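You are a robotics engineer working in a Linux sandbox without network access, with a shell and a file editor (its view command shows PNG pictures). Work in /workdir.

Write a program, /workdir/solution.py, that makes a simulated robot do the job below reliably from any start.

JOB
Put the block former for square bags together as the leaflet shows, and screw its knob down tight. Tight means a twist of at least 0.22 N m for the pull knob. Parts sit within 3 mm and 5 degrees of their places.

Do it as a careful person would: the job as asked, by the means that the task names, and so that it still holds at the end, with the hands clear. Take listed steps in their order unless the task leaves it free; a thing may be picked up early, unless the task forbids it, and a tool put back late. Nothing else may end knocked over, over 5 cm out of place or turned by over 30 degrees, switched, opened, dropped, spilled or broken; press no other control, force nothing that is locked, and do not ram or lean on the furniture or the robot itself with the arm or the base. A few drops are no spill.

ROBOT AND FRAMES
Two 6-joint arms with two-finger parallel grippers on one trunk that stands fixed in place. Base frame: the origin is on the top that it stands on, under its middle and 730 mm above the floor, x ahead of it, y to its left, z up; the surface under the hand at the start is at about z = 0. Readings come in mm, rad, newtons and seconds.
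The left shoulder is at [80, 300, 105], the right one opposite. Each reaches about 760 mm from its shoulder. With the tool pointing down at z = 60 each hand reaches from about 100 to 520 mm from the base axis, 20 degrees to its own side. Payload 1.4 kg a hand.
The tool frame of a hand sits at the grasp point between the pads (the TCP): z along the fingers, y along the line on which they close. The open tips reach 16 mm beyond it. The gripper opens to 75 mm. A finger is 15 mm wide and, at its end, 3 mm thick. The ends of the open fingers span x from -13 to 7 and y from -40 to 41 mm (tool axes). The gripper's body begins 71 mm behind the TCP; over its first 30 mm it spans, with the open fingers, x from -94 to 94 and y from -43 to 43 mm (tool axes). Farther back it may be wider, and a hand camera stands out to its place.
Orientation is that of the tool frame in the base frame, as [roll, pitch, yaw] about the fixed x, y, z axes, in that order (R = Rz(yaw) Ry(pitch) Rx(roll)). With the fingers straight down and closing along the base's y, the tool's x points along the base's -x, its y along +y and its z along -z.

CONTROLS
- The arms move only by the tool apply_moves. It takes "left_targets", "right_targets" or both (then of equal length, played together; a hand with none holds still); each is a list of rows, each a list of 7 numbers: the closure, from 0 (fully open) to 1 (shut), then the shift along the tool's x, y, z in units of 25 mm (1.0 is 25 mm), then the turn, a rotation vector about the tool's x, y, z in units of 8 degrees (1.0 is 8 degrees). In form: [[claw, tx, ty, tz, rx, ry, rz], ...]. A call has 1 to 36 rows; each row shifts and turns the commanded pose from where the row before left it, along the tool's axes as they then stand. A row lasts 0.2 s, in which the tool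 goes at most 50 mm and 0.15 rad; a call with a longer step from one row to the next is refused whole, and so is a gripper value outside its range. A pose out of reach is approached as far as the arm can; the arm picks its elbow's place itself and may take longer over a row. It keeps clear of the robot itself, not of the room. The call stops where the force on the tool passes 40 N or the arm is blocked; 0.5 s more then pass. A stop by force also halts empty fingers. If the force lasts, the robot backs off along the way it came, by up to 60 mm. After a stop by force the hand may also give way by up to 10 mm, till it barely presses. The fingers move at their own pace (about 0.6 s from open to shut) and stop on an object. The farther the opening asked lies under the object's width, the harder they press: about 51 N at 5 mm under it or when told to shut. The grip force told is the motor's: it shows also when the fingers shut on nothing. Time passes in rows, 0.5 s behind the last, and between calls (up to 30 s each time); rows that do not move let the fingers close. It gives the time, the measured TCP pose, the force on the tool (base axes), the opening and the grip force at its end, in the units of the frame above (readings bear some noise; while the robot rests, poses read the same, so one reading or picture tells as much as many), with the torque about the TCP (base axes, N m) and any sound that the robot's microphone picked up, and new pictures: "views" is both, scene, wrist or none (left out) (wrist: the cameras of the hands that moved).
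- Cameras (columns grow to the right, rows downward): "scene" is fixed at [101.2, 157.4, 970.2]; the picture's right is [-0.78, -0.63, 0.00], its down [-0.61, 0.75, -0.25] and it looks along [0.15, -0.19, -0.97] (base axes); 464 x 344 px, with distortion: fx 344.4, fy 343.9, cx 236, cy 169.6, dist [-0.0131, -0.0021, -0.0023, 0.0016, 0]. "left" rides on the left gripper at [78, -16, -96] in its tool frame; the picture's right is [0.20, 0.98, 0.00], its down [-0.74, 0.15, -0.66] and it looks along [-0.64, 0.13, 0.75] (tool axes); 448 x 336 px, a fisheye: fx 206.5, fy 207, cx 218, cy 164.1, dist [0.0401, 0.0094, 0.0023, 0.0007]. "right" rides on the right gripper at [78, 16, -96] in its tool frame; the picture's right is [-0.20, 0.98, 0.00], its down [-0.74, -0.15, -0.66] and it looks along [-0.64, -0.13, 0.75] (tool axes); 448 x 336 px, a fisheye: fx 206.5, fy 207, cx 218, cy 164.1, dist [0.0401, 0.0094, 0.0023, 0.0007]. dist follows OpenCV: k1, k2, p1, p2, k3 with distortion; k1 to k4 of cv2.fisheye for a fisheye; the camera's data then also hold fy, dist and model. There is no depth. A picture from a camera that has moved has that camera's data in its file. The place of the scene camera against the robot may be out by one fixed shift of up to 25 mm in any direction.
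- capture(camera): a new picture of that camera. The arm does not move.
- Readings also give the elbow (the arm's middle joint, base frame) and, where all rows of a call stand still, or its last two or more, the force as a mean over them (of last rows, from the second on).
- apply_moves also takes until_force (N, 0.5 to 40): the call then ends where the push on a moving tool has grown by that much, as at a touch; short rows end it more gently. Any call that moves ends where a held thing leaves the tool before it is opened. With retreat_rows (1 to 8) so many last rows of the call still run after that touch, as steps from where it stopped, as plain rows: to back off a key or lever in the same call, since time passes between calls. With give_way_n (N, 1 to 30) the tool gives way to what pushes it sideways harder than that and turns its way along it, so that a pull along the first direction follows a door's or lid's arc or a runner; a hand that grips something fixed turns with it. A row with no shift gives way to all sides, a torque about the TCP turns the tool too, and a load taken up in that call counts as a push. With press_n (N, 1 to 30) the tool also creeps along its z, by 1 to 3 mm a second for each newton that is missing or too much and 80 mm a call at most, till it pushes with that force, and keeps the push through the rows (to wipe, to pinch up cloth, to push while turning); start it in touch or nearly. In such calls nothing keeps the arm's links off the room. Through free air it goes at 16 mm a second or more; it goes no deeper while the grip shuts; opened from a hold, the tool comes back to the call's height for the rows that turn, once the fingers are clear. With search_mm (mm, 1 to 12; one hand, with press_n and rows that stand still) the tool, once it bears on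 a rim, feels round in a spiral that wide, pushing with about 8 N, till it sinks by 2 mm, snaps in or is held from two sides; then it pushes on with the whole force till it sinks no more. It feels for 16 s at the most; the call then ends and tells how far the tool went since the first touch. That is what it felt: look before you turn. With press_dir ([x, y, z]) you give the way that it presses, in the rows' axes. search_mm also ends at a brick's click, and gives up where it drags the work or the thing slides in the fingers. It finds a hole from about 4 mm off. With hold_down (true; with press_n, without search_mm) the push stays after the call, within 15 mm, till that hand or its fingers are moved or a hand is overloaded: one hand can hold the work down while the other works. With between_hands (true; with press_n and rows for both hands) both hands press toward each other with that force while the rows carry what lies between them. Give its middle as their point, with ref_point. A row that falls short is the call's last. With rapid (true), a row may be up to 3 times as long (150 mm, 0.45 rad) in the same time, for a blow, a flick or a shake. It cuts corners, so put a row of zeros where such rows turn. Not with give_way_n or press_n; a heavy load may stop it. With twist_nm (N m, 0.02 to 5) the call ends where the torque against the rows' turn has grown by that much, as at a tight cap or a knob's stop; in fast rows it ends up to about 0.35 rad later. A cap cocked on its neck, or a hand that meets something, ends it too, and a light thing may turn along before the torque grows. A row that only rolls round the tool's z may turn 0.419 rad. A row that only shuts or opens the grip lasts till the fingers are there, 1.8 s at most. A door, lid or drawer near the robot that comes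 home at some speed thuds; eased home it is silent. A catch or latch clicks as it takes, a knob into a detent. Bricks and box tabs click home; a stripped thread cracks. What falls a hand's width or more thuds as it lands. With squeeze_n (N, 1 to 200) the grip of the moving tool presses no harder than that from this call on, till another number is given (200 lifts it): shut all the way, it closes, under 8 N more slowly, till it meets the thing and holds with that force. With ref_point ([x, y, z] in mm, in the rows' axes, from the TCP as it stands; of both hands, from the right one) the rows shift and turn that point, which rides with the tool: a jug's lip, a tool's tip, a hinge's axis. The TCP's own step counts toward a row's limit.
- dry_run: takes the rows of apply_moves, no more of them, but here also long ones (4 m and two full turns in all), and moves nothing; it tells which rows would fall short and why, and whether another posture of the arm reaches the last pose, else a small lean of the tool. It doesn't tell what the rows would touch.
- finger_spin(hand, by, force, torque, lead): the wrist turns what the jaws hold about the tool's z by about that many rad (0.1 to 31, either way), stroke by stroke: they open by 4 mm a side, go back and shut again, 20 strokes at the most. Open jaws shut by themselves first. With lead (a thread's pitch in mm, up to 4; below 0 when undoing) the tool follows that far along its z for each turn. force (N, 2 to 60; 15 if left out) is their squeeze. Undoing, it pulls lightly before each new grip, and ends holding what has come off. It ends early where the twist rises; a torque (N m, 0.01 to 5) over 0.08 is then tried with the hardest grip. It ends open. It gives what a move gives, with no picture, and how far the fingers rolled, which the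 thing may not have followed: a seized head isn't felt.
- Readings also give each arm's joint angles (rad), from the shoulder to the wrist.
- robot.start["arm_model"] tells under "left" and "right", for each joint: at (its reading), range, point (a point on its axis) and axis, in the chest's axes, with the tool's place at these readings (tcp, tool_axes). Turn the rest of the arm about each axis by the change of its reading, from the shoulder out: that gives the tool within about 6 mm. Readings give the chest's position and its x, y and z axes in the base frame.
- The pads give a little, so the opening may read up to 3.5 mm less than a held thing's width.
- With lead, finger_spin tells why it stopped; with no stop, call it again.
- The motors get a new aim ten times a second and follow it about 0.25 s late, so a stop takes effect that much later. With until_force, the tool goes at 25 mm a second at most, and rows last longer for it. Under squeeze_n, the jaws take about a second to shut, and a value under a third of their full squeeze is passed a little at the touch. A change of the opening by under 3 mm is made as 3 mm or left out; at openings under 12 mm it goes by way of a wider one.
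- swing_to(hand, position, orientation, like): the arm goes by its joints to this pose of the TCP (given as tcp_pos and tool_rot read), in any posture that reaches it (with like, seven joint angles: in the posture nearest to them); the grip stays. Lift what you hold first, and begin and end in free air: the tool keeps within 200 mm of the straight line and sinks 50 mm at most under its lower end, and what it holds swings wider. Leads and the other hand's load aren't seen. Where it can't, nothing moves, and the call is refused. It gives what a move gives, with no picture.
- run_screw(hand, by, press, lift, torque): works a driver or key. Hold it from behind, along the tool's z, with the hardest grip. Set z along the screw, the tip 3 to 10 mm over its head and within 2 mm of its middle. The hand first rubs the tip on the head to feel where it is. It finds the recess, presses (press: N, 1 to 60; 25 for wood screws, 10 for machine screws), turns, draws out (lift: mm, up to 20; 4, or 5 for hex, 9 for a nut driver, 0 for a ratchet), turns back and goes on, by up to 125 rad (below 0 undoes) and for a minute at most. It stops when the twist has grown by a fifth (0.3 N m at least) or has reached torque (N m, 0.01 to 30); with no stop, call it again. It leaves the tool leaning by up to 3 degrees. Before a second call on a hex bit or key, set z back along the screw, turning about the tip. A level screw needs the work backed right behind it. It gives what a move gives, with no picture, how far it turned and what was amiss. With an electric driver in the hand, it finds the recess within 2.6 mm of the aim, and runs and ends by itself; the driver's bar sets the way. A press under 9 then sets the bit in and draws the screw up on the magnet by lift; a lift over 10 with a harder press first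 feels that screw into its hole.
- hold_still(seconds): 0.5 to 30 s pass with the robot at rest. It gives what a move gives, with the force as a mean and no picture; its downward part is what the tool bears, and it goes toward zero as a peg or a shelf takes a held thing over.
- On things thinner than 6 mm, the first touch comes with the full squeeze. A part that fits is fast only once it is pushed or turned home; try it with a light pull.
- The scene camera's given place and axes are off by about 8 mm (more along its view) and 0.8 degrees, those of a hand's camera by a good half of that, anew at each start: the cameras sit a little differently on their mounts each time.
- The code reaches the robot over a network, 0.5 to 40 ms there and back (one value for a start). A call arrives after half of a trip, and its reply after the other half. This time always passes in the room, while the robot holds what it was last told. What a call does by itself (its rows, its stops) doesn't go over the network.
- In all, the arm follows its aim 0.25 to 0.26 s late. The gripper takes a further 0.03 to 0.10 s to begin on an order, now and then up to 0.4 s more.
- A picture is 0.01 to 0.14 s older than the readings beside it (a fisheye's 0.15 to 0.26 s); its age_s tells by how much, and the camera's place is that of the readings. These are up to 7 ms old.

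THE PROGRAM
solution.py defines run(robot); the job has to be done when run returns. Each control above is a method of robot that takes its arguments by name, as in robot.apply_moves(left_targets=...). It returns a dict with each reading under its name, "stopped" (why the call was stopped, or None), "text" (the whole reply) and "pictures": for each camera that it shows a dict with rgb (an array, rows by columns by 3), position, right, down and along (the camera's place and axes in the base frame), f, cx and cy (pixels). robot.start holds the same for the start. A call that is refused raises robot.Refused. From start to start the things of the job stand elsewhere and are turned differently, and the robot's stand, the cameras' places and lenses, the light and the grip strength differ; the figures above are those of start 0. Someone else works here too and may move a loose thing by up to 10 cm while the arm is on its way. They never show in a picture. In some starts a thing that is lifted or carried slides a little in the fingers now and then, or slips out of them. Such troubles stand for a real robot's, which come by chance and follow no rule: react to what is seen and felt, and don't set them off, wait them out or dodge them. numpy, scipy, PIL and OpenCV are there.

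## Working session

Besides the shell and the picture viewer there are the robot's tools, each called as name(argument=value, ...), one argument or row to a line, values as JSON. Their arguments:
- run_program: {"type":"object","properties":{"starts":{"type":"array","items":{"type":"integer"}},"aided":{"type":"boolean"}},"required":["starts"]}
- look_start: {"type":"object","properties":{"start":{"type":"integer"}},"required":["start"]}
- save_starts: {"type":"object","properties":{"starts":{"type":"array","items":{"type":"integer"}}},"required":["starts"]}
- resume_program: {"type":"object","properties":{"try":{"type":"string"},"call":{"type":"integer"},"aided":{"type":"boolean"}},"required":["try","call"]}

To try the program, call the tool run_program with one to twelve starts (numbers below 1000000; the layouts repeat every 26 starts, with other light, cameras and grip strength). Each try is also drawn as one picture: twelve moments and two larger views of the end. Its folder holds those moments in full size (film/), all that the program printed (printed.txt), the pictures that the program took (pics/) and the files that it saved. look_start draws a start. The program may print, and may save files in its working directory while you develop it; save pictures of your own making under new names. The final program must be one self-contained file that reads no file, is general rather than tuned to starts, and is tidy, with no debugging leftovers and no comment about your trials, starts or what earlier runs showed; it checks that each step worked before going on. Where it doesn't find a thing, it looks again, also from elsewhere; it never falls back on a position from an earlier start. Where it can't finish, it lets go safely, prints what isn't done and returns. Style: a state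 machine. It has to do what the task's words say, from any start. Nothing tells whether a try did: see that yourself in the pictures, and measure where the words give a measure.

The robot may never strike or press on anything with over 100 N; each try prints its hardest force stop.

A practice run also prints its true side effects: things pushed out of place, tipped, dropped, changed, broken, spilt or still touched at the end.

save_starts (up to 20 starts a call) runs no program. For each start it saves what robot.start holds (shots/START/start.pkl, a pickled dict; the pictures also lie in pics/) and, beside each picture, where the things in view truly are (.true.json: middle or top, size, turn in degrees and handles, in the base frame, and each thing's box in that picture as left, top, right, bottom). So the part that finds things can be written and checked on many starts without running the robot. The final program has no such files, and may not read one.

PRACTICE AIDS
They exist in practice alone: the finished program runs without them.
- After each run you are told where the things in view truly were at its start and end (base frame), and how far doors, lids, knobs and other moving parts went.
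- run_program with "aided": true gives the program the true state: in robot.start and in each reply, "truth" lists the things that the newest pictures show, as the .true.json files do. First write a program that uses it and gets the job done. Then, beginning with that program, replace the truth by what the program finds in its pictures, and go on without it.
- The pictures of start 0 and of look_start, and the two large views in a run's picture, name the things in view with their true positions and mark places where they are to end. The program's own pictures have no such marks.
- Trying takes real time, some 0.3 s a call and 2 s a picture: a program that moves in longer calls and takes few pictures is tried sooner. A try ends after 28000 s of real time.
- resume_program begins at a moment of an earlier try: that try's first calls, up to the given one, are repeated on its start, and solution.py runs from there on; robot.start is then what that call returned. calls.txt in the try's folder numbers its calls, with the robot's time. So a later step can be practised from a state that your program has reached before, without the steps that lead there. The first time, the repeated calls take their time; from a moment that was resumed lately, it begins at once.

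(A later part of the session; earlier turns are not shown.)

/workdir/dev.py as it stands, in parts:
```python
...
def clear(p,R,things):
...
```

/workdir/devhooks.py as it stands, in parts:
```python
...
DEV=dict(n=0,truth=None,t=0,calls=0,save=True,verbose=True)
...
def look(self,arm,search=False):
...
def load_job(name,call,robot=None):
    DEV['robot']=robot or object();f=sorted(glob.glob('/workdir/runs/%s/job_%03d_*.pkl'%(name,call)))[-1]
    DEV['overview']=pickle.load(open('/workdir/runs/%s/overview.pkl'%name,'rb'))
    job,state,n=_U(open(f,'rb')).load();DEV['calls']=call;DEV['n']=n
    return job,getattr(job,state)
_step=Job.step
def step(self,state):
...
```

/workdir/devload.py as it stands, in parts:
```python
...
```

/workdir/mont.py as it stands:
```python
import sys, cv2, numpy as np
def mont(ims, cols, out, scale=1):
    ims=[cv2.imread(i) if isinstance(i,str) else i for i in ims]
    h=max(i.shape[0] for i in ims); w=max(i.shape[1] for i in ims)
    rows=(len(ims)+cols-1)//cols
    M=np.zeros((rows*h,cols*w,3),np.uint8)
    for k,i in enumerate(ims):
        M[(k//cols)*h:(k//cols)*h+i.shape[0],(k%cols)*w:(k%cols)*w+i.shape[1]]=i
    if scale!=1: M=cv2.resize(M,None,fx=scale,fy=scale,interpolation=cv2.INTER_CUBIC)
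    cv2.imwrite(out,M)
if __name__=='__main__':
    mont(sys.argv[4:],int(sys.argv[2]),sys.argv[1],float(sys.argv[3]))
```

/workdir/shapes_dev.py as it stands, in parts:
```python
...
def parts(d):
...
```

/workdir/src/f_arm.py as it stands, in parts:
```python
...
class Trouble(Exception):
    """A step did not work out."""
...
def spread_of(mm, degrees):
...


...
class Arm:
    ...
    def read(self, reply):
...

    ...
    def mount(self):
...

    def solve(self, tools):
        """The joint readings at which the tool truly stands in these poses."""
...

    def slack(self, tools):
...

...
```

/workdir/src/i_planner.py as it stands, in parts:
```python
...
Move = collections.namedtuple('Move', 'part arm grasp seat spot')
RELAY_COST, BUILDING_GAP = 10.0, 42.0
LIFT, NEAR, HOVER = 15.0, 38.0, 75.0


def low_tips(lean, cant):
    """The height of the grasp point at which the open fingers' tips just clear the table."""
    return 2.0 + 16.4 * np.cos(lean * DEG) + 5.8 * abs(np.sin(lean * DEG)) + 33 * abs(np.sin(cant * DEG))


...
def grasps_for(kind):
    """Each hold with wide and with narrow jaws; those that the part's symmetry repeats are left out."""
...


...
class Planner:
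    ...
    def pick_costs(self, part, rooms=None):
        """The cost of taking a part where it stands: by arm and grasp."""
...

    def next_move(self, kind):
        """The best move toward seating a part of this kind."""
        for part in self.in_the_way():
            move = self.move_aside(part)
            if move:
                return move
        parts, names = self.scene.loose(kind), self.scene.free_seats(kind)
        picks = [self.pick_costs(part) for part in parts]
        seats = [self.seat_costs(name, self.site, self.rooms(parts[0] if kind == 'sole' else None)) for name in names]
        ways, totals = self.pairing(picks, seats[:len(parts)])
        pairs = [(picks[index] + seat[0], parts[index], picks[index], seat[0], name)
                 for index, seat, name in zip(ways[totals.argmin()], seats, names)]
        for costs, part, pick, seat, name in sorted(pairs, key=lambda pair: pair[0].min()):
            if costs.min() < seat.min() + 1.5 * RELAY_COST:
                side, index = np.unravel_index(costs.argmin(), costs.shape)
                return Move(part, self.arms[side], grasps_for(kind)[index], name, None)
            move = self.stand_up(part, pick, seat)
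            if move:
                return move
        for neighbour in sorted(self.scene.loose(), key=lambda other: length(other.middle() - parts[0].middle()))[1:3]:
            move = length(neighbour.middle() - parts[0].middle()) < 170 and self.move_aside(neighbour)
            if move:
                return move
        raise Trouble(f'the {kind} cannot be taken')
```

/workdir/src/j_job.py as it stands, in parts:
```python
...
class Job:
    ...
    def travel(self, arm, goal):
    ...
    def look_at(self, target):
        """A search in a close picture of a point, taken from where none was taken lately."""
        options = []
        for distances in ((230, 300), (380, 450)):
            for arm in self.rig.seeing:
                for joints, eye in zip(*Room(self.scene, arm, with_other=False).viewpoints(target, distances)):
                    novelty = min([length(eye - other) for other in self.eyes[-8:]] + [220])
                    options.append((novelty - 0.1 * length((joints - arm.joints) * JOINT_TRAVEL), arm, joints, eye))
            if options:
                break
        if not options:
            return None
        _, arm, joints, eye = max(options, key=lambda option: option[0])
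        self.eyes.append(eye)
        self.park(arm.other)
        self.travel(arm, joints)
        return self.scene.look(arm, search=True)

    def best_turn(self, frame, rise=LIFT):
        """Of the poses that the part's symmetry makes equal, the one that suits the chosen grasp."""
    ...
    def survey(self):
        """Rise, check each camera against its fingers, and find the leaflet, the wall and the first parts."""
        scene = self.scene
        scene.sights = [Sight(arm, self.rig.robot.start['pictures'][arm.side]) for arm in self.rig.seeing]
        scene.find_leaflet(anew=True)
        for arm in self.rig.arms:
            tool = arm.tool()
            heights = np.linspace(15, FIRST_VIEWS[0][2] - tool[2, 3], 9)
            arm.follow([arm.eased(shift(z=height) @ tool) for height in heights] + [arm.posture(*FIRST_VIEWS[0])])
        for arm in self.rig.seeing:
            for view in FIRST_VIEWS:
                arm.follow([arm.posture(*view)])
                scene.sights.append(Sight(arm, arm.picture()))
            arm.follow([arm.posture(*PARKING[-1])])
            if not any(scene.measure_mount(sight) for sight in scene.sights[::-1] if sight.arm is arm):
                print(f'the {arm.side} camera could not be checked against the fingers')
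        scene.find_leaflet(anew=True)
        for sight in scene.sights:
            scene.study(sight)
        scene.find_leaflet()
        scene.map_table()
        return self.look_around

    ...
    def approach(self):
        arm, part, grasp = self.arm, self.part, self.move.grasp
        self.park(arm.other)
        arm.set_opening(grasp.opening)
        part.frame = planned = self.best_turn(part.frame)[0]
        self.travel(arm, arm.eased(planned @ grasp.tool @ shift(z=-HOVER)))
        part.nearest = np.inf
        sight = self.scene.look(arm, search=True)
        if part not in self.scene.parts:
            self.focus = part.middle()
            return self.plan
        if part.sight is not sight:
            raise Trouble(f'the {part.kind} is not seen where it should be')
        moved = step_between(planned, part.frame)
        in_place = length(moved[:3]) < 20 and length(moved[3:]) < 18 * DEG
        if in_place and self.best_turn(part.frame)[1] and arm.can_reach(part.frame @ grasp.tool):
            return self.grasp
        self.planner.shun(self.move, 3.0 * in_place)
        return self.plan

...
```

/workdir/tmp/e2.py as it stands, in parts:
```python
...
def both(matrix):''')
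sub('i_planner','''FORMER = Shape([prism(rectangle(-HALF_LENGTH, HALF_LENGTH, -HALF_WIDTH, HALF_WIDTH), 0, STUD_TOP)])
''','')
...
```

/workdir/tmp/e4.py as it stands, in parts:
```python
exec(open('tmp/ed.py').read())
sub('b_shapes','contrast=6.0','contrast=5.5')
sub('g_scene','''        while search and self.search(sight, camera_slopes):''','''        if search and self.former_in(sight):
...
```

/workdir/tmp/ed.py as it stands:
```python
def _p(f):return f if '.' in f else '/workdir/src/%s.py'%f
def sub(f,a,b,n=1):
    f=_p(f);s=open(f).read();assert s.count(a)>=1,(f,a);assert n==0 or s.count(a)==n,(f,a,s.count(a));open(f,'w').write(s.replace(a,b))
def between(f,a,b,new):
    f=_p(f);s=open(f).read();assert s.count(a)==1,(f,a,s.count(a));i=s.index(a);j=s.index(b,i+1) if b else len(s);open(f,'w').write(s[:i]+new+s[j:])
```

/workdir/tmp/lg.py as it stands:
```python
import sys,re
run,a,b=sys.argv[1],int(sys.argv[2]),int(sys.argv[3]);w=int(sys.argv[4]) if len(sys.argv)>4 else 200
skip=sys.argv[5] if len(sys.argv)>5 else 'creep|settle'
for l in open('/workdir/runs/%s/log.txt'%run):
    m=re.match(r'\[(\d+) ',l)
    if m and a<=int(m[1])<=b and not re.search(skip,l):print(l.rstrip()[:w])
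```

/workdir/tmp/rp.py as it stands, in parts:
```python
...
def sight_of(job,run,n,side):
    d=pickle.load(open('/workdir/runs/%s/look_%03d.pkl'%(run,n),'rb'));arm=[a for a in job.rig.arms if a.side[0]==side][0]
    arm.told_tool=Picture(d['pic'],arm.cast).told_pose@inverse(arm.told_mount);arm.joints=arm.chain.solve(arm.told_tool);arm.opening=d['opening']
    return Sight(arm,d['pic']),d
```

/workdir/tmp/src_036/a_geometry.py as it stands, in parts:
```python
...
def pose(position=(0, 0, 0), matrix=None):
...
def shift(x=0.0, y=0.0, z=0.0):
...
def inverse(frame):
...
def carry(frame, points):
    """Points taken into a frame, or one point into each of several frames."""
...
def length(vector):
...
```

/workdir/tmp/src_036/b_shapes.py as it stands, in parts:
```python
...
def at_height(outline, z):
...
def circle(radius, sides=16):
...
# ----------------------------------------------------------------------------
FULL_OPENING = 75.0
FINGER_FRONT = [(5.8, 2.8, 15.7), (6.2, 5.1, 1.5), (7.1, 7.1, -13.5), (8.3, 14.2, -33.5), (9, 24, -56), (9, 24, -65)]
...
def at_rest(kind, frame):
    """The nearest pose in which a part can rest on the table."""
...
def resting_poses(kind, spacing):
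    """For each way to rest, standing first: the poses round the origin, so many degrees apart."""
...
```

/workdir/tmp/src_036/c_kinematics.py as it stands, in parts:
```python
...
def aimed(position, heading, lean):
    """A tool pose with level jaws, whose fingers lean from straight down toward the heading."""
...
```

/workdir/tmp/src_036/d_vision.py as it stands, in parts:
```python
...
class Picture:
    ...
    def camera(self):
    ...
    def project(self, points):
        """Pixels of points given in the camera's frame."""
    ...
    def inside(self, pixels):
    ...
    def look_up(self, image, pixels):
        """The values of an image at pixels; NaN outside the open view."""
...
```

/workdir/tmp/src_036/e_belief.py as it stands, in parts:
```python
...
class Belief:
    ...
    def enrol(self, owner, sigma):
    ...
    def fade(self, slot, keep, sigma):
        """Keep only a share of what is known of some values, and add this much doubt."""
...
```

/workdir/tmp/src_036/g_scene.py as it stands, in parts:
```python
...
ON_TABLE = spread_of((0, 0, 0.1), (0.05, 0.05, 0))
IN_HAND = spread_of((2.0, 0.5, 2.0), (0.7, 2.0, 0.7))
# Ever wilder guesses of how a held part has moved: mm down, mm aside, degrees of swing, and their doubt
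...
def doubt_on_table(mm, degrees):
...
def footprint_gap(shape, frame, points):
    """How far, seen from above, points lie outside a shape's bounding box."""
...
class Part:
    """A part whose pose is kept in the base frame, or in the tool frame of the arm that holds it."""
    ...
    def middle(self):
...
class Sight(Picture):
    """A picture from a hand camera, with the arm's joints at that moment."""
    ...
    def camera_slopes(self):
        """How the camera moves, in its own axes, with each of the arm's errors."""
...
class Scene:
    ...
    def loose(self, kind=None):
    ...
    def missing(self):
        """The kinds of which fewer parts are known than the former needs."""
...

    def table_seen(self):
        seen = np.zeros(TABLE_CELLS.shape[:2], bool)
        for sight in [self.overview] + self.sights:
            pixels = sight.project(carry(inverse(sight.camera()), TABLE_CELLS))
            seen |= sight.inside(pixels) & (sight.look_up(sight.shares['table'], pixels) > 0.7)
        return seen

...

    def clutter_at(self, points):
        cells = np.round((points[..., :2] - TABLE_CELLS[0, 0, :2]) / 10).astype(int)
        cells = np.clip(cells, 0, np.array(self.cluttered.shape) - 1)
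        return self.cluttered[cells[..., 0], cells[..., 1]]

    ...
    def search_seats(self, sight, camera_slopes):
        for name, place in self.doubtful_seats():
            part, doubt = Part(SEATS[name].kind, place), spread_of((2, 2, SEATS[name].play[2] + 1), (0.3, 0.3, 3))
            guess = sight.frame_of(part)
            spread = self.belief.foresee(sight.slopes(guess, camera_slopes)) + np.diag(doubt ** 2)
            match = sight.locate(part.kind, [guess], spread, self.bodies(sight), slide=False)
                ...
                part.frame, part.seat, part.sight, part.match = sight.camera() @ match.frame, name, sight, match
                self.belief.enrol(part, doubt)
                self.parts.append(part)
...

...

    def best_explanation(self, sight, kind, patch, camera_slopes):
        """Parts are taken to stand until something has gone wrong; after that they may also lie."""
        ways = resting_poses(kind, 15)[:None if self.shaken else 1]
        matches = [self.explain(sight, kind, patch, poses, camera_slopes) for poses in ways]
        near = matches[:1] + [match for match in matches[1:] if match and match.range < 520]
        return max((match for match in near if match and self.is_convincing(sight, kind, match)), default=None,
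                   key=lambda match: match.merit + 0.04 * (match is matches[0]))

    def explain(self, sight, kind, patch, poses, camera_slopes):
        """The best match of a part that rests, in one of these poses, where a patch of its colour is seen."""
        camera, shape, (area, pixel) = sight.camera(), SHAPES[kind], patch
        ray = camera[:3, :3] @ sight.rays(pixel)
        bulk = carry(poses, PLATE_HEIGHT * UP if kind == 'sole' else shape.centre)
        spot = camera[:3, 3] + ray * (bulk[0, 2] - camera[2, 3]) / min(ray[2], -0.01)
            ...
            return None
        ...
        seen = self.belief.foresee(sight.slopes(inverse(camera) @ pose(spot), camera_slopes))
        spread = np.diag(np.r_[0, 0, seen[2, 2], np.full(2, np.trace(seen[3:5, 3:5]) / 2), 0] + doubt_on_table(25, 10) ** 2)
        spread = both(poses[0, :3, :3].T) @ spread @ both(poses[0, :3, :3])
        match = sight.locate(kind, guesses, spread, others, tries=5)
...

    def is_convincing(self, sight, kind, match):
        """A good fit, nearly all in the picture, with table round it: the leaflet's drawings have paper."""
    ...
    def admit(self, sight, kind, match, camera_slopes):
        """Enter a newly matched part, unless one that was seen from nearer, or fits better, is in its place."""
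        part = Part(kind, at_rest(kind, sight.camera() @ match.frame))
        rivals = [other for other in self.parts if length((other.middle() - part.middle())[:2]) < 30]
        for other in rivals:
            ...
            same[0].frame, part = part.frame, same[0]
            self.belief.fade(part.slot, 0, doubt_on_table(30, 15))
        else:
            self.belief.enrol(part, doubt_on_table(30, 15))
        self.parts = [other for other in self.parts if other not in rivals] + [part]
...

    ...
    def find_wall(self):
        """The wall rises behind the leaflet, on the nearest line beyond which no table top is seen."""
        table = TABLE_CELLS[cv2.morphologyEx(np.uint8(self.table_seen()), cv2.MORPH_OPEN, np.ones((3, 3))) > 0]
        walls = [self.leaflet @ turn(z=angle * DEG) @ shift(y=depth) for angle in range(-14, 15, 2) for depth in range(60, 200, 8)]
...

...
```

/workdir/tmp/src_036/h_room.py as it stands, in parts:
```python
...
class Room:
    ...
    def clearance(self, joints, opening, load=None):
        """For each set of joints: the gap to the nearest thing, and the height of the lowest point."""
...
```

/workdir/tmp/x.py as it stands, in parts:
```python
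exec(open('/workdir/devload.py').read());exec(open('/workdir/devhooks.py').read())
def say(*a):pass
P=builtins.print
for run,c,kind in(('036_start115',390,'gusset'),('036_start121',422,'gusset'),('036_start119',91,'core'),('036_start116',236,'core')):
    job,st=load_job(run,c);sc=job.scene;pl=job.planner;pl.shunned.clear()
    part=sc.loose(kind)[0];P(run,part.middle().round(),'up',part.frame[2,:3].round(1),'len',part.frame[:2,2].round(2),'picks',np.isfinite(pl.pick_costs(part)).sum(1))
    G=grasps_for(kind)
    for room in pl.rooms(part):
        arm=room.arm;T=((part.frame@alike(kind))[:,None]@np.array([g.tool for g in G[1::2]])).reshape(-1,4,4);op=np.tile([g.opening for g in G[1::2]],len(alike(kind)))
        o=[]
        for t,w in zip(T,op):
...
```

View /workdir/runs/038_start114/film.png

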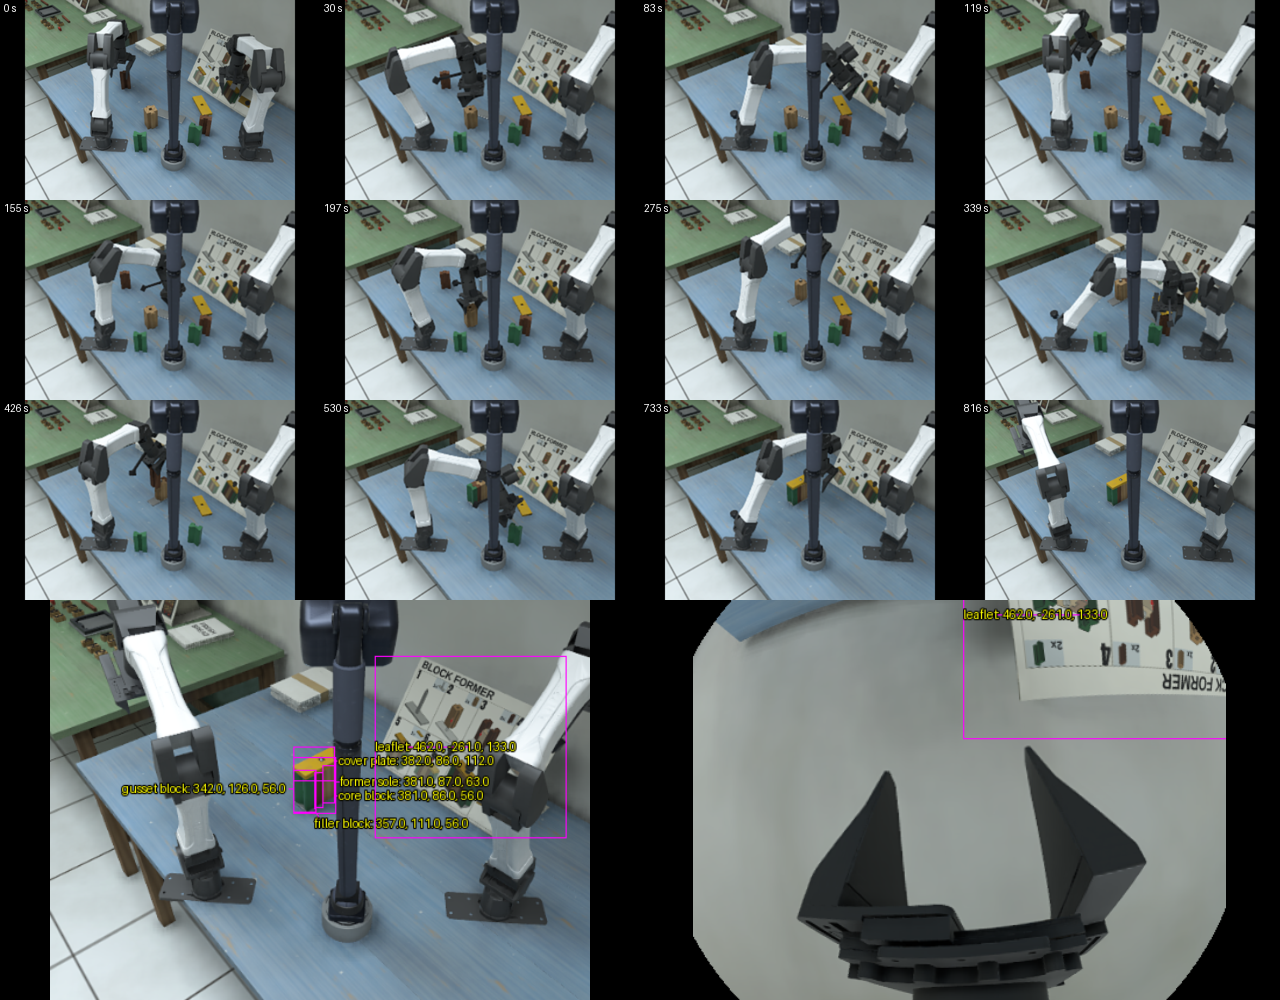

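```bash
cd /workdir && python3 - <<'E'
exec(open('tmp/ed.py').read())
sub('devhooks.py',"""    return job,getattr(job,state)
""","""    if not hasattr(job.rig,'seeing'):
        job.rig.seeing=job.rig.arms
        for a in job.rig.arms:a.dazzled=False
    return job,getattr(job,state)
""")
sub('tmp/x.py',"for run,c,kind in(","for run,c,kind in(('038_start114',379,'knob'),")
sub('tmp/x.py',"    G=grasps_for(kind)\n","""    G=grasps_for(kind)
    keep=sc.cluttered;sc.cluttered=keep&False;P('   no clutter',np.isfinite(pl.pick_costs(part)).sum(1),'leaflet local',carry(inverse(sc.leaflet),part.middle()).round())
    ims.append(np.uint8(np.dstack([keep*200,sc.bare*120,0*keep])));c_=np.round((part.middle()[:2]-TABLE_CELLS[0,0,:2])/10).astype(int);ims[-1][c_[0],c_[1]]=255
""")
sub('tmp/x.py',"P=builtins.print\n","P=builtins.print;ims=[]\n")
open('tmp/x.py','a').write("cv2.imwrite('tmp/m.png',cv2.resize(np.vstack([np.hstack([i[::-1,::-1] for i in (ims+ims)[k:k+3]]) for k in (0,3)]),None,fx=3,fy=3,interpolation=0))\n")
E
OMP_NUM_THREADS=1 python3 tmp/x.py
```

```text
038_start114 [208. 394.  17.] up [-0. -0.  1.] len [0. 0.] picks [0 0]
   no clutter [20  0] leaflet local [-282. -636.   17.]
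   left ['l20 g45(68) low8', 'l0 g-1(68) low9', 'l14 g-26(68) low9', 'l22 g-34(68) low9', 'l30 g-41(68) low9', 'l38 g-48(68) low9', 'l35 g-50(68) low11', 'l48 g-50(68) low9', 'l20 g56(68) low8', 'l0 g17(68) low9', 'l14 g-3(68) low9', 'l22 g-8(68) low9']
   right ['l75 g-60(69) low-53', 'l75 g13(63) low-53', 'l75 g22(72) low-53']
036_start115 [499. -67.  13.] up [-1.  0.  0.] len [ 0.41 -0.91] picks [0 0]
   no clutter [4 0] leaflet local [ 101. -136.   13.]
   left ['l35 g8(0) low5', 'l26 g8(0) low5', 'l75 g2(2) low-71']
   right []
036_start121 [453.  72.  13.] up [ 1.  0. -0.] len [0.95 0.32] picks [0 0]
   no clutter [4 0] leaflet local [  27. -178.   13.]
   left ['l0 g26(68) low5', 'l75 g-51(69) low-65', 'l55 g-48(64) low-20', 'l45 g-48(69) low-0', 'l35 g-32(64) low4', 'l35 g-30(68) low4', 'l26 g-23(50) low4', 'l26 g-31(68) low4', 'l18 g-33(68) low4', 'l20 g-4(68) low4', 'l0 g26(68) low5']
   right ['l75 g-51(69) low-64', 'l35 g-35(68) low6', 'l26 g-33(68) low5', 'l18 g-30(68) low5']
036_start119 [73. 88. 25.] up [-0. -1.  0.] len [-0.83 -0.56] picks [0 0]
   no clutter [0 0] leaflet local [ -59. -513.   25.]
   left ['l45 g-60(59) low6', 'l35 g-54(59) low8', 'l26 g-55(55) low7', 'l18 g-49(69) low8', 'l20 g-67(71) low8', 'l0 g-52(70) low9', 'l0 g-34(68) low9', 'l55 g-8(70) low-14', 'l55 g-10(21) low-9', 'l45 g-3(43) low6', 'l45 g-11(22) low10', 'l35 g-4(43) low8']
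   right ['l55 g-57(63) low-13', 'l55 g-52(60) low-9', 'l45 g-60(59) low7', 'l45 g-60(71) low10', 'l35 g-53(59) low9', 'l35 g-67(71) low9', 'l26 g-54(55) low8', 'l26 g-57(72) low9', 'l18 g-51(71) low8', 'l18 g-42(72) low9', 'l20 g-61(71) low8', 'l20 g-40(68) low9']
036_start116 [ 62. -46.  25.] up [-0. -1.  0.] len [-0.5  -0.87] picks [0 0]
   no clutter [0 0] leaflet local [ 415. -347.   25.]
   left ['l20 g-53(74) low8', 'l0 g-41(72) low9', 'l55 g-14(44) low-9', 'l45 g-20(44) low9', 'l35 g-26(44) low8', 'l26 g-29(44) low8', 'l18 g-32(44) low8', 'l20 g-39(46) low8', 'l0 g-41(72) low9']
   right ['l55 g-13(51) low-14', 'l55 g-7(0) low-9', 'l45 g-6(26) low6', 'l45 g-6(0) low10', 'l35 g-15(20) low9', 'l26 g-31(70) low8', 'l18 g-46(70) low8', 'l20 g-38(22) low8', 'l0 g-36(23) low9', 'l26 g-11(68) low8', 'l18 g-11(23) low8', 'l20 g-27(23) low8']
```

View /workdir/tmp/m.png

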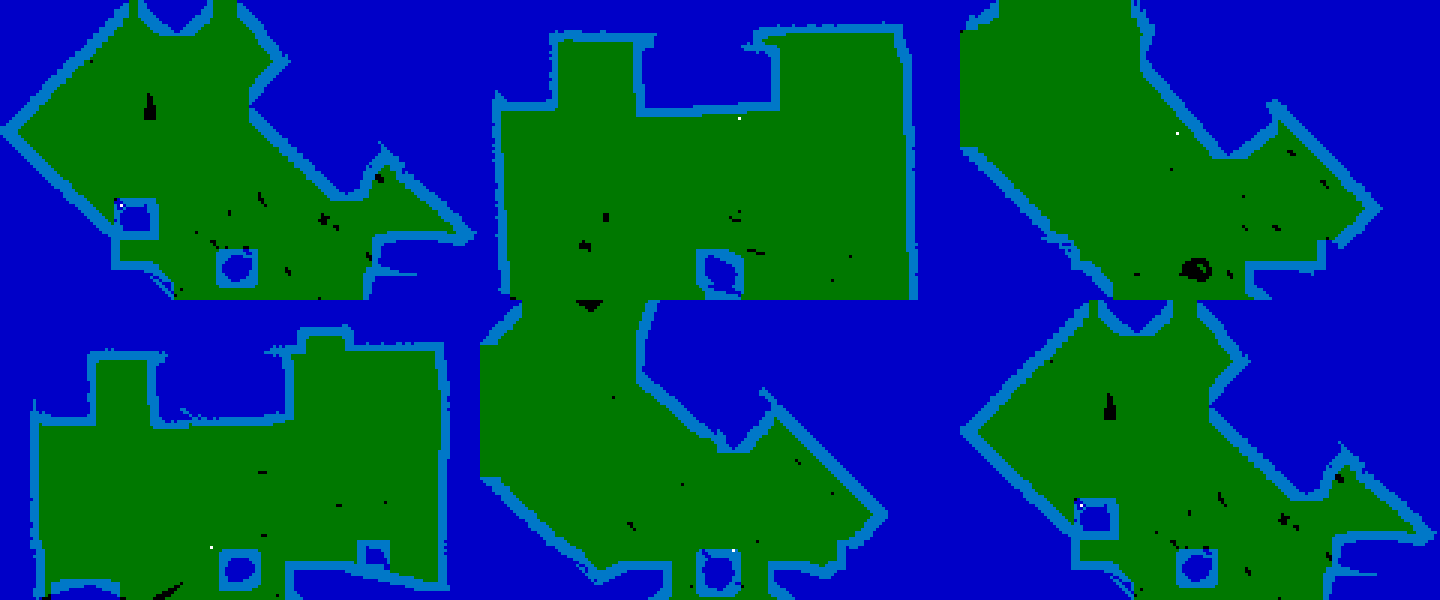

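```bash
cd /workdir && for s in 122 123; do grep -n "INJECT\|slipped\|nowhere" runs/036_start$s/log.txt | tail -3; grep -A22 "slipped" runs/036_start$s/log.txt | tail -23 | grep "look\|STATE" | cut -c1-200 | head -9; done; ls runs/036_start122 | grep job_ | tail -3; ls runs/036_start122/pics | tail -3
```

```text
215:[322 t710] >> INJECTED drop of cover at [387.  -2. 174.]
218:[324 t712] >> the cover has slipped out of the hand
277:[452 t1213] >> a filler is nowhere to be found
[327 t717] STATE review
[329 t720] look 72 r cor= s0.94 c0.86 u1, sol= s0.89 c0.79 u8, fil= s0.93 c0.35 u1, RE cov[393, -28, 6] up[0.0, -0.0, 1.0] s0.77 c0.94 r285 
[332 t738] look 73 l gus s0.82 c0.91 u2, fil= s0.80 c0.82 u2, cor= s0.90 c0.78 u1, sol= s0.87 c0.65 u2 
[334 t754] look 74 l gus s0.80 c0.92 u2, fil= s0.84 c0.86 u1, cor= s0.88 c0.83 u0, sol= s0.85 c0.67 u1 
[336 t761] look 75 l fil= s0.82 c0.85 u1, cor= s0.91 c0.74 u0, sol= s0.67 c0.64 u0 
[336 t761] STATE plan
[336 t761] STATE seek
[338 t768] look 76 l fil= s0.82 c0.85 u1, cor= s0.91 c0.81 u0, sol= FAIL s0.52 c0.25 u1 
[341 t785] look 77 r gus s0.71 c0.77 u4 
70:[122 t216] >> INJECTED drop of filler at [296.   9. 181.]
73:[124 t218] >> the filler has slipped out of the hand
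179:[320 t807] >> a filler is nowhere to be found
[127 t222] STATE review
[129 t225] look 29 l cor= s0.88 c0.90 u0, sol= s0.83 c0.82 u0 
[131 t232] look 30 l gus s0.81 c0.99 u1, cor= s0.85 c0.85 u0, sol= s0.84 c0.74 u0 
[134 t247] look 31 r cor= s0.87 c0.86 u6, sol= s0.82 c0.86 u1, NEW fil[217, 121, 16] up[-1.0, -0.0, 0.0] s0.64 c0.60 r424 
[134 t247] STATE plan
[134 t247] STATE approach
[138 t263] look 32 l fil s0.86 c0.97 u5, cor= s0.72 c0.79 u1, sol= s0.85 c0.65 u2 
[138 t263] STATE grasp
[141 t274] look 33 l fil s0.85 c0.97 u0, gus s0.87 c0.98 u0, cor= s0.79 c0.79 u1, sol= s0.83 c0.64 u0 
job_414_066_seek.pkl
job_452_067_plan.pkl
job_452_068_finish.pkl
515_right.png
518_left.json
518_left.png
```

```bash
cd /workdir && grep -n "slipped\|STATE review" runs/036_start123/log.txt | tail -3; grep -A6 "STATE review" runs/036_start123/log.txt | tail -7 | cut -c1-150; python3 mont.py tmp/m.png 4 0.4 runs/036_start122/dbg_07{2,3,4,5}.jpg $(grep -A4 "STATE review" runs/036_start123/log.txt | tail -4 | awk '$3=="look"{printf "runs/036_start123/dbg_%03d.jpg\n",$4}')
```

```text
73:[124 t218] >> the filler has slipped out of the hand
74:[127 t222] STATE review
[127 t222] STATE review
[129 t225]   FORGET filler [295.  12.  50.] None
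[129 t225] look 29 l cor= s0.88 c0.90 u0, sol= s0.83 c0.82 u0 
[131 t232] look 30 l gus s0.81 c0.99 u1, cor= s0.85 c0.85 u0, sol= s0.84 c0.74 u0 
[134 t247] look 31 r cor= s0.87 c0.86 u6, sol= s0.82 c0.86 u1, NEW fil[217, 121, 16] up[-1.0, -0.0, 0.0] s0.64 c0.60 r424 
[134 t247]   FORGET filler [295.  12.  50.] None
[134 t247] STATE plan
```

View /workdir/tmp/m.png

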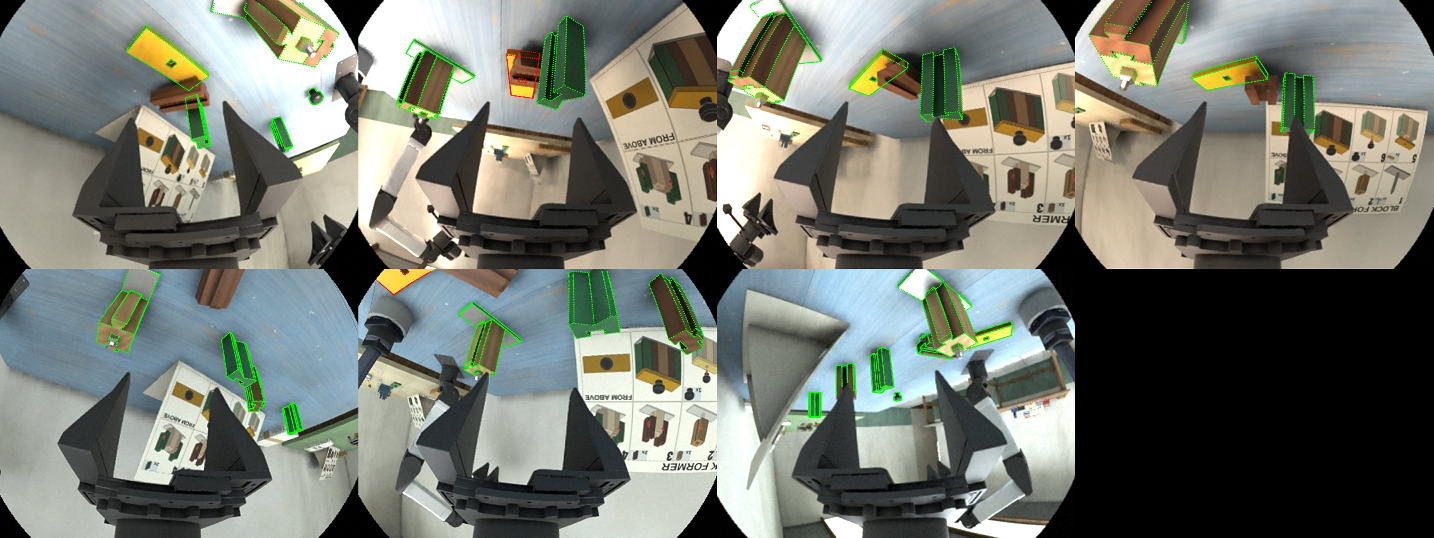

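```bash
cd /workdir && python3 tmp/lg.py 036_start123 141 200 170 'creep|settle' | head -32; python3 mont.py tmp/m.png 4 0.4 runs/036_start123/dbg_03{3,4,5,6,7,8,9}.jpg runs/036_start123/dbg_040.jpg
```

```text
[141 t274] look 33 l fil s0.85 c0.97 u0, gus s0.87 c0.98 u0, cor= s0.79 c0.79 u1, sol= s0.83 c0.64 u0
[149 t283] look 34 l fil* s0.81 c0.96 u0, gus s0.85 c0.98 u2, cor= s0.75 c0.72 u0, sol= s0.81 c0.56 u1
[149 t283] STATE bring
[151 t290] look 35 l fil* s0.81 c0.95 u0, cor= s0.89 c0.90 u0, sol= FAIL s0.80 c0.12 u0 est [-37.5  60.  131.7] yaw 0.3 | true [-36.5  60.8 131. ] yaw 0 tilt 0
[153 t292] look 36 l fil* s0.83 c0.95 u0, cor= s0.88 c0.90 u2, sol= s0.83 c0.49 u1 est [-37.7  59.3 113.6] yaw -0.3 | true [-36.5  59.4 113. ] yaw -1 tilt 0
[155 t295] STATE align
[159 t302] look 37 l fil* s0.80 c0.95 u0, cor= s0.85 c0.85 u1, sol= s0.84 c0.71 u0 est [-37.    0.7 103.9] yaw 0.2 | true [-36.1   1.4 103. ] yaw 0 tilt 0
[163 t309] look 38 l fil* s0.80 c0.94 u0, cor= s0.86 c0.85 u0, sol= s0.83 c0.68 u0 est [-36.7  -0.1 105.3] yaw 0.2 | true [-36.8   0.6 104. ] yaw 0 tilt 0
[163 t309] STATE insert
[165 t313]   inserted filler left 100.4 misses 0
[165 t313] STATE try_again
[166 t315] STATE bring
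[168 t318] look 39 l fil* s0.82 c0.94 u0, cor= s0.87 c0.89 u0, sol= FAIL s0.81 c0.24 u1 est [-33.5  58.7 125. ] yaw -0.2 | true [-33.   58.6 124. ] yaw 0 tilt 1
[170 t320] look 40 l fil* s0.82 c0.94 u0, cor= s0.87 c0.89 u1, sol= s0.78 c0.47 u1 est [-36.5  60.5 112.5] yaw 0.1 | true [-36.5  60.8 112. ] yaw 0 tilt 0
[172 t324] STATE align
[178 t334] look 41 l fil* s0.79 c0.94 u0, cor= s0.84 c0.83 u2, sol= s0.82 c0.61 u0 est [-36.5   0.9 104.7] yaw -0.1 | true [-36.1   1.3 104. ] yaw 0 tilt 0
[180 t337] look 42 l fil* s0.80 c0.95 u0, cor= s0.85 c0.84 u3, sol= s0.83 c0.66 u0 est [-36.    0.5 104. ] yaw -0.2 | true [-36.1   1.3 103. ] yaw 0 tilt 0
[186 t348] look 43 l fil* s0.81 c0.95 u0, cor= s0.86 c0.87 u1, sol= s0.78 c0.70 u0 est [-36.7   0.5 104.7] yaw -0.2 | true [-36.1   1.3 104. ] yaw 0 tilt 0
[186 t348] STATE insert
[199 t366] look 44 l fil* s0.74 c0.95 u2, fil FAIL s0.20 c0.78 u19, cor= s0.90 c0.47 u0, sol= s0.79 c0.32 u3 est [-37.4  -0.6   0.2] yaw 0.4 | true [-34.7   0.5   0. ] ya
[199 t366]   inserted filler left 0.1 misses 1
[199 t366] STATE release
```

View /workdir/tmp/m.png

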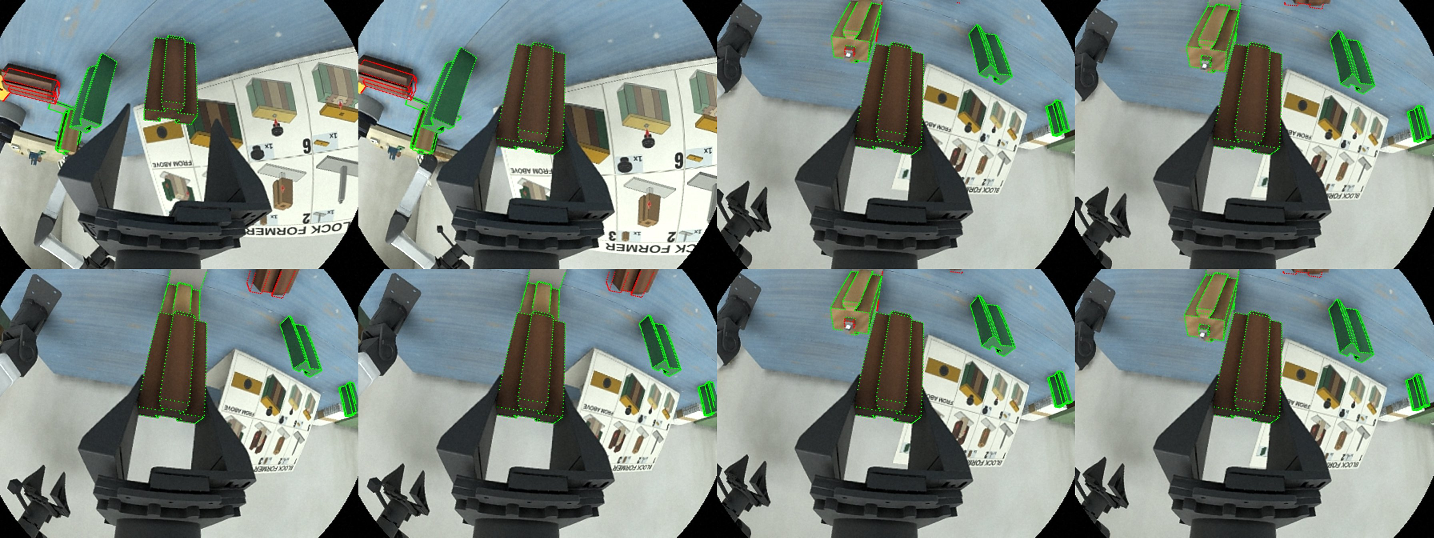

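```bash
cd /workdir && python3 - <<'E'
exec(open('tmp/ed.py').read())
between('g_scene',"    def table_seen(self):","    def clutter_at(self",'''    def table_seen(self, sights):
        seen = np.zeros(TABLE_CELLS.shape[:2], bool)
        for sight in [self.overview] + sights:
            pixels = sight.project(carry(inverse(sight.camera()), TABLE_CELLS))
            seen |= sight.inside(pixels) & (sight.look_up(sight.shares['table'], pixels) > 0.7)
        return seen

    def map_table(self, sights):
        """Where no picture shows the bare table or a known thing, something else may be lying."""
        self.bare |= self.table_seen(sights)
        for part in self.loose():
            self.bare |= footprint_gap(part.shape, part.frame, TABLE_CELLS) < 25
        known = (footprint_gap(LEAFLET, self.leaflet, TABLE_CELLS) < 20) | (np.linalg.norm(TABLE_CELLS, axis=-1) < 75)
        for arm in self.rig.arms:
            known |= (np.abs(TABLE_CELLS - arm.chain.base) < MOUNTING_PLATE + 20).all(-1)
        patches = cv2.morphologyEx(np.uint8(~self.bare & ~known), cv2.MORPH_OPEN, np.ones((5, 5)))
        self.cluttered = cv2.dilate(patches, np.ones((7, 7))) > 0

''')
sub('g_scene',"np.uint8(self.table_seen())","np.uint8(self.table_seen(self.sights))")
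sub('j_job',"scene.map_table()","scene.map_table(scene.sights)",2)
sub('j_job',"""        return self.scene.look(arm, search=True)

""","""        sight = self.scene.look(arm, search=True)
        self.scene.map_table([sight])
        return sight

""")
sub('g_scene',"""IN_HAND = spread_of""","""PROPPED = spread_of((0, 0, 5), (8, 8, 0))
IN_HAND = spread_of""")
between('g_scene',"    def best_explanation(","    def explain(",'''    def best_explanation(self, sight, kind, patch, camera_slopes):
        """Parts are taken to stand until something has gone wrong; after that they may lie, or be propped on others."""
        ways = [(poses, False) for poses in resting_poses(kind, 15)[:None if self.shaken else 1]]
        ways += [(poses, True) for poses, _ in ways if self.shaken and kind in self.missing()]
        options = []
        for index, (poses, propped) in enumerate(ways):
            match = self.explain(sight, kind, patch, poses, PROPPED * propped, camera_slopes)
            if match and (index == 0 or match.range < 520) and self.is_convincing(sight, kind, match):
                match.propped = propped
                options.append((match.merit + 0.04 * (index == 0) - 0.1 * propped, match))
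        return max(options, key=lambda option: option[0])[1] if options else None

''')
sub('g_scene',"def explain(self, sight, kind, patch, poses, camera_slopes):","def explain(self, sight, kind, patch, poses, unevenness, camera_slopes):")
sub('g_scene',"""        spread = np.diag(np.r_[0, 0, seen[2, 2], np.full(2, np.trace(seen[3:5, 3:5]) / 2), 0] + doubt_on_table(25, 10) ** 2)
""","""        doubt = doubt_on_table(25, 10) + unevenness
        spread = np.diag(np.r_[0, 0, seen[2, 2], np.full(2, np.trace(seen[3:5, 3:5]) / 2), 0] + doubt ** 2)
""")
sub('g_scene',"""        part = Part(kind, at_rest(kind, sight.camera() @ match.frame))
""","""        frame, doubt = sight.camera() @ match.frame, doubt_on_table(30, 15) + PROPPED * match.propped
        part = Part(kind, frame if match.propped else at_rest(kind, frame))
""")
sub('g_scene',"self.belief.fade(part.slot, 0, doubt_on_table(30, 15))","self.belief.fade(part.slot, 0, doubt)")
sub('g_scene',"self.belief.enrol(part, doubt_on_table(30, 15))","self.belief.enrol(part, doubt)")
E
cat > tmp/prop.py <<'E'
exec(open('/workdir/devload.py').read());exec(open('/workdir/devhooks.py').read())
def say(*a):pass
P=builtins.print
for run,c,looks in(('036_start122',336,range(72,92)),('036_start123',None,range(46,66))):
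    if c is None:c=int(sorted(glob.glob('runs/%s/job_*_seek.pkl'%run))[0].split('job_')[1][:3])
    job,st=load_job(run,c);sc=job.scene;P(run,c,sc.missing(),DEV['n'])
    for n in range(DEV['n']+1,DEV['n']+16):
        d=pickle.load(open('runs/%s/look_%03d.pkl'%(run,n),'rb'))
        tr=[t for t in d['truth'] if 'filler' in t['name'] and t['centre'][2]<45]
        if not tr:continue
        arm=min(job.rig.arms,key=lambda a:np.abs(a.mount()-d['mount']).sum());arm.opening=d['opening']
        arm.joints=arm.solve(d['camera']@inverse(arm.mount()));s=Sight(arm,d['pic']);cs=s.camera_slopes();o=[]
        for p in sc.parts:p.sight=s
        t0=time.time()
        for patch in s.patches('filler'):
            m=sc.best_explanation(s,'filler',patch,cs)
            if m:f=s.camera()@m.frame;o.append('%s s%.2f c%.2f r%.0f %s up%s'%(m.propped,m.support,m.colour,m.range,(carry(f,SHAPES['filler'].centre)-tr[0]['centre']).round(),f[2,:3].round(2)))
        P(n,tr[0]['centre'],tr[0]['tilt'],'range %.0f'%length(tr[0]['centre']-d['camera'][:3,3]),o,'%.1fs'%(time.time()-t0))
E
OMP_NUM_THREADS=1 python3 tmp/prop.py
```

```text
036_start122 336 ['filler'] 75
76 [429.0, 27.0, 26.0] 102 range 338 ['False s0.69 c0.84 r262 [-226.  -31.   26.] up[ 0. -0.  1.]', 'True s0.77 c0.90 r347 [-4.  6. -0.] up[-0.97  0.08  0.21]'] 10.2s
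77 [429.0, 27.0, 26.0] 102 range 208 ['True s0.87 c0.84 r221 [-5.  4. -0.] up[-0.98  0.07  0.21]'] 5.5s
78 [429.0, 27.0, 26.0] 102 range 518 ['False s0.93 c0.72 r457 [-227.   -8.   24.] up[-0. -0.  1.]'] 6.0s
79 [429.0, 27.0, 26.0] 102 range 500 ['False s0.75 c0.92 r475 [-225.  -40.   25.] up[0. 0. 1.]'] 4.8s
80 [429.0, 27.0, 26.0] 102 range 409 ['True s0.86 c0.81 r435 [-4. 13. -3.] up[-0.99  0.1   0.11]'] 5.0s
81 [429.0, 27.0, 26.0] 102 range 442 ['False s0.84 c0.85 r499 [-230.  -38.   25.] up[-0. -0.  1.]', 'True s0.74 c0.56 r476 [ -6. -19.  -8.] up[-0.97  0.12  0.21]'] 2.2s
82 [429.0, 27.0, 26.0] 102 range 438 ['True s0.92 c0.84 r249 [-225.  -27.   31.] up[-0.  0.  1.]', 'True s0.65 c0.68 r476 [ 35.  22. -12.] up[ 1.    0.04 -0.08]'] 5.7s
83 [429.0, 27.0, 26.0] 102 range 245 [] 0.0s
84 [429.0, 27.0, 26.0] 102 range 345 [] 0.9s
85 [429.0, 27.0, 26.0] 102 range 647 [] 0.9s
86 [429.0, 27.0, 26.0] 102 range 569 [] 3.1s
87 [429.0, 27.0, 26.0] 102 range 355 [] 0.0s
88 [429.0, 27.0, 26.0] 102 range 263 [] 0.0s
89 [429.0, 27.0, 26.0] 102 range 601 [] 0.0s
90 [429.0, 27.0, 26.0] 102 range 607 [] 3.1s
036_start123 203 ['filler'] 45
46 [219.0, 131.0, 22.0] 90 range 274 ['True s0.83 c0.91 r280 [-2. -1.  0.] up[ 0.97  0.25 -0.  ]'] 8.4s
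47 [219.0, 131.0, 22.0] 90 range 440 ['False s0.87 c0.88 r333 [ -14. -134.   34.] up[-0. -0.  1.]', 'True s0.85 c0.94 r448 [-1.  1. -2.] up[0.95 0.3  0.  ]'] 7.6s
48 [219.0, 131.0, 22.0] 90 range 249 [] 0.0s
49 [219.0, 131.0, 22.0] 90 range 349 ['True s0.76 c0.93 r361 [-2. -1.  0.] up[0.97 0.23 0.  ]', 'False s0.75 c0.94 r479 [ -16. -142.   31.] up[0. 0. 1.]'] 10.1s
50 [219.0, 131.0, 22.0] 90 range 591 [] 2.3s
51 [219.0, 131.0, 22.0] 90 range 247 ['True s0.71 c0.90 r249 [-3. -2. -7.] up[-0.97  0.23 -0.01]'] 7.2s
52 [219.0, 131.0, 22.0] 90 range 377 [] 6.9s
53 [219.0, 131.0, 22.0] 90 range 218 [] 0.0s
54 [219.0, 131.0, 22.0] 90 range 424 [] 0.0s
55 [219.0, 131.0, 22.0] 90 range 200 [] 0.0s
56 [219.0, 131.0, 22.0] 90 range 532 [] 0.0s
57 [219.0, 131.0, 22.0] 90 range 426 [] 0.0s
58 [219.0, 131.0, 22.0] 90 range 243 [] 0.0s
59 [219.0, 131.0, 22.0] 90 range 643 [] 0.0s
60 [219.0, 131.0, 22.0] 90 range 635 [] 0.0s
```

```bash
cd /workdir && python3 - <<'E'
exec(open('tmp/ed.py').read())
between('g_scene',"    def best_explanation(","    def explain(",'''    def best_explanation(self, sight, kind, patch, camera_slopes):
        """Parts are taken to stand until something has gone wrong; after that they may lie, or be propped on others."""
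        best, best_score = None, 0.0
        for propped in (False, True):
            for way, poses in enumerate(resting_poses(kind, 15)[:None if self.shaken else 1]):
                match = self.explain(sight, kind, patch, poses, PROPPED * propped, camera_slopes)
                if match and (match.range < 520 or not (way or propped)) and self.is_convincing(sight, kind, match):
                    match.propped, score = propped, match.merit + 0.04 * (way == 0) - 0.1 * propped
                    if score > best_score:
                        best, best_score = match, score
            if not self.shaken or kind not in self.missing() or best and best.support > 0.78:
                break
        return best

''')
sub('i_planner',"""RELAY_COST, BUILDING_GAP""","""Shove = collections.namedtuple('Shove', 'part arm grasp travel')
RELAY_COST, BUILDING_GAP""")
sub('i_planner',"""    def next_move(self, kind):""",'''    def shove(self, part):
        """A push with the shut fingers that brings a part which cannot be taken out into the open."""
        rooms, outline = self.rooms(part), carry(part.frame, part.shape.skeleton)
        fingers = np.array([aimed((0, 0, 0), heading * DEG, lean * DEG) @ shift(z=-FINGER_TIP)
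                            for heading in range(0, 360, 30) for lean in (0, 20, 40, 55)])
        middle, options = part.middle() * (1, 1, 0), []
        for way, distance in itertools.product(np.array(at_height(circle(1.0, 16), 0)), (45.0, 90.0)):
            gaps = rooms[0].gaps(outline + np.linspace(0, distance, 5)[:, None, None] * way, 0).min(1)
            if gaps[1:].min() < min(gaps[0] - 2, 8):
                continue
            start = middle + (((outline - middle) @ way).min() - SHOVE_RUN_UP) * way + SHOVE_HEIGHT * UP
            tips = [start + HOVER * UP, start, start + (SHOVE_RUN_UP + distance) * way]
            moved = Part(part.kind, pose(distance * way) @ part.frame)
            outcome = min(self.pick_costs(moved, rooms).min(), 60 - min(gaps[-1], 100) / 4) + distance / 30
            for room, whole_room in zip(rooms, self.rooms()):
                joints = np.nan_to_num([room.arm.solve(pose(tip) @ fingers) for tip in tips])
                free = np.min([each.clearance(at, 0.0)[:, 0] for each, at in zip((whole_room, whole_room, room), joints)], 0)
                ease = np.minimum(free, 20) * (room.arm.chain.slack(joints).min(0) > 0.06) * (not room.arm.dazzled)
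                if ease.max() > 5:
                    grasp = Grasp(inverse(part.frame) @ pose(start) @ fingers[ease.argmax()], 0.0, FULL_OPENING, 0.0, False)
                    options.append((outcome - ease.max() / 4, Shove(part, room.arm, grasp, distance * way)))
        return min(options, key=lambda option: option[0])[1] if options else None

    def next_move(self, kind):''')
sub('i_planner',"""        raise Trouble(f'the {kind} cannot be taken')""","""        move = self.shove(parts[0])
        if not move:
            raise Trouble(f'the {kind} cannot be taken')
        return move""")
sub('i_planner',"""LIFT, NEAR, HOVER = 15.0, 38.0, 75.0
""","""LIFT, NEAR, HOVER = 15.0, 38.0, 75.0
SHOVE_HEIGHT, SHOVE_RUN_UP = 9.0, 14.0
""")
sub('b_shapes',"FULL_OPENING = 75.0","FULL_OPENING, FINGER_TIP = 75.0, 16.4")
sub('i_planner',"2.0 + 16.4 * np.cos","2.0 + FINGER_TIP * np.cos")
E
cat > tmp/x.py <<'E'
exec(open('/workdir/devload.py').read());exec(open('/workdir/devhooks.py').read())
def say(*a):pass
P=builtins.print;ims=[]
for run,c,kind in(('038_start114',379,'knob'),('036_start115',390,'gusset'),('036_start121',422,'gusset'),('036_start119',91,'core'),('036_start116',236,'core')):
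    job,st=load_job(run,c);sc=job.scene;pl=job.planner;pl.shunned.clear();sc.map_table([])
    part=sc.loose(kind)[0];P(run,part.middle().round(),'up',part.frame[2,:3].round(1),'len',part.frame[:2,2].round(2),'picks',np.isfinite(pl.pick_costs(part)).sum(1),[(p.kind,p.middle().round()[:2].tolist()) for p in sc.parts if p is not part and length(p.middle()-part.middle())<200])
    t0=time.time();m=pl.shove(part)
    if m:T=part.frame@m.grasp.tool;P('  shove',m.arm.side,m.travel.round(),T[:3,3].round(),T[:3,2].round(2),'then',pl.pick_costs(Part(kind,pose(m.travel)@part.frame),pl.rooms(part)).min(1),'%.1fs'%(time.time()-t0))
    try:m=pl.next_move(kind);P('  ',type(m).__name__,m.part.kind,m.arm.side)
    except Trouble as e:P('  ',e)
E
OMP_NUM_THREADS=1 python3 tmp/x.py
```

```text
038_start114 [208. 394.  17.] up [-0. -0.  1.] len [0. 0.] picks [10  0] []
  shove left [45.  0.  0.] [175. 394.  25.] [-0.  0. -1.] then [0.33  inf] 0.9s
   Move knob left
036_start115 [499. -67.  13.] up [-1.  0.  0.] len [ 0.41 -0.91] picks [4 0] []
  shove right [-17.  42.   0.] [ 519. -136.   22.] [ 0.32  0.56 -0.77] then [6.67  inf] 0.4s
   Move gusset left
036_start121 [453.  72.  13.] up [ 1.  0. -0.] len [0.95 0.32] picks [4 0] [('filler', [259.0, 76.0]), ('sole', [278.0, 45.0]), ('gusset', [307.0, -2.0]), ('core', [277.0, 45.0]), ('filler', [296.0, 16.0])]
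  shove right [17. 42.  0.] [425.   6.  24.] [ 0.17  0.3  -0.94] then [7.67  inf] 0.4s
   Move gusset left
036_start119 [73. 88. 25.] up [-0. -1.  0.] len [-0.83 -0.56] picks [0 0] [('sole', [151.0, 75.0])]
  shove left [ 42. -17.   0.] [ 10. 121.  22.] [ 0.32 -0.56 -0.77] then [inf inf] 0.5s
   Shove core left
036_start116 [ 62. -46.  25.] up [-0. -1.  0.] len [-0.5  -0.87] picks [0 0] [('sole', [146.0, -55.0])]
   the core cannot be taken
```

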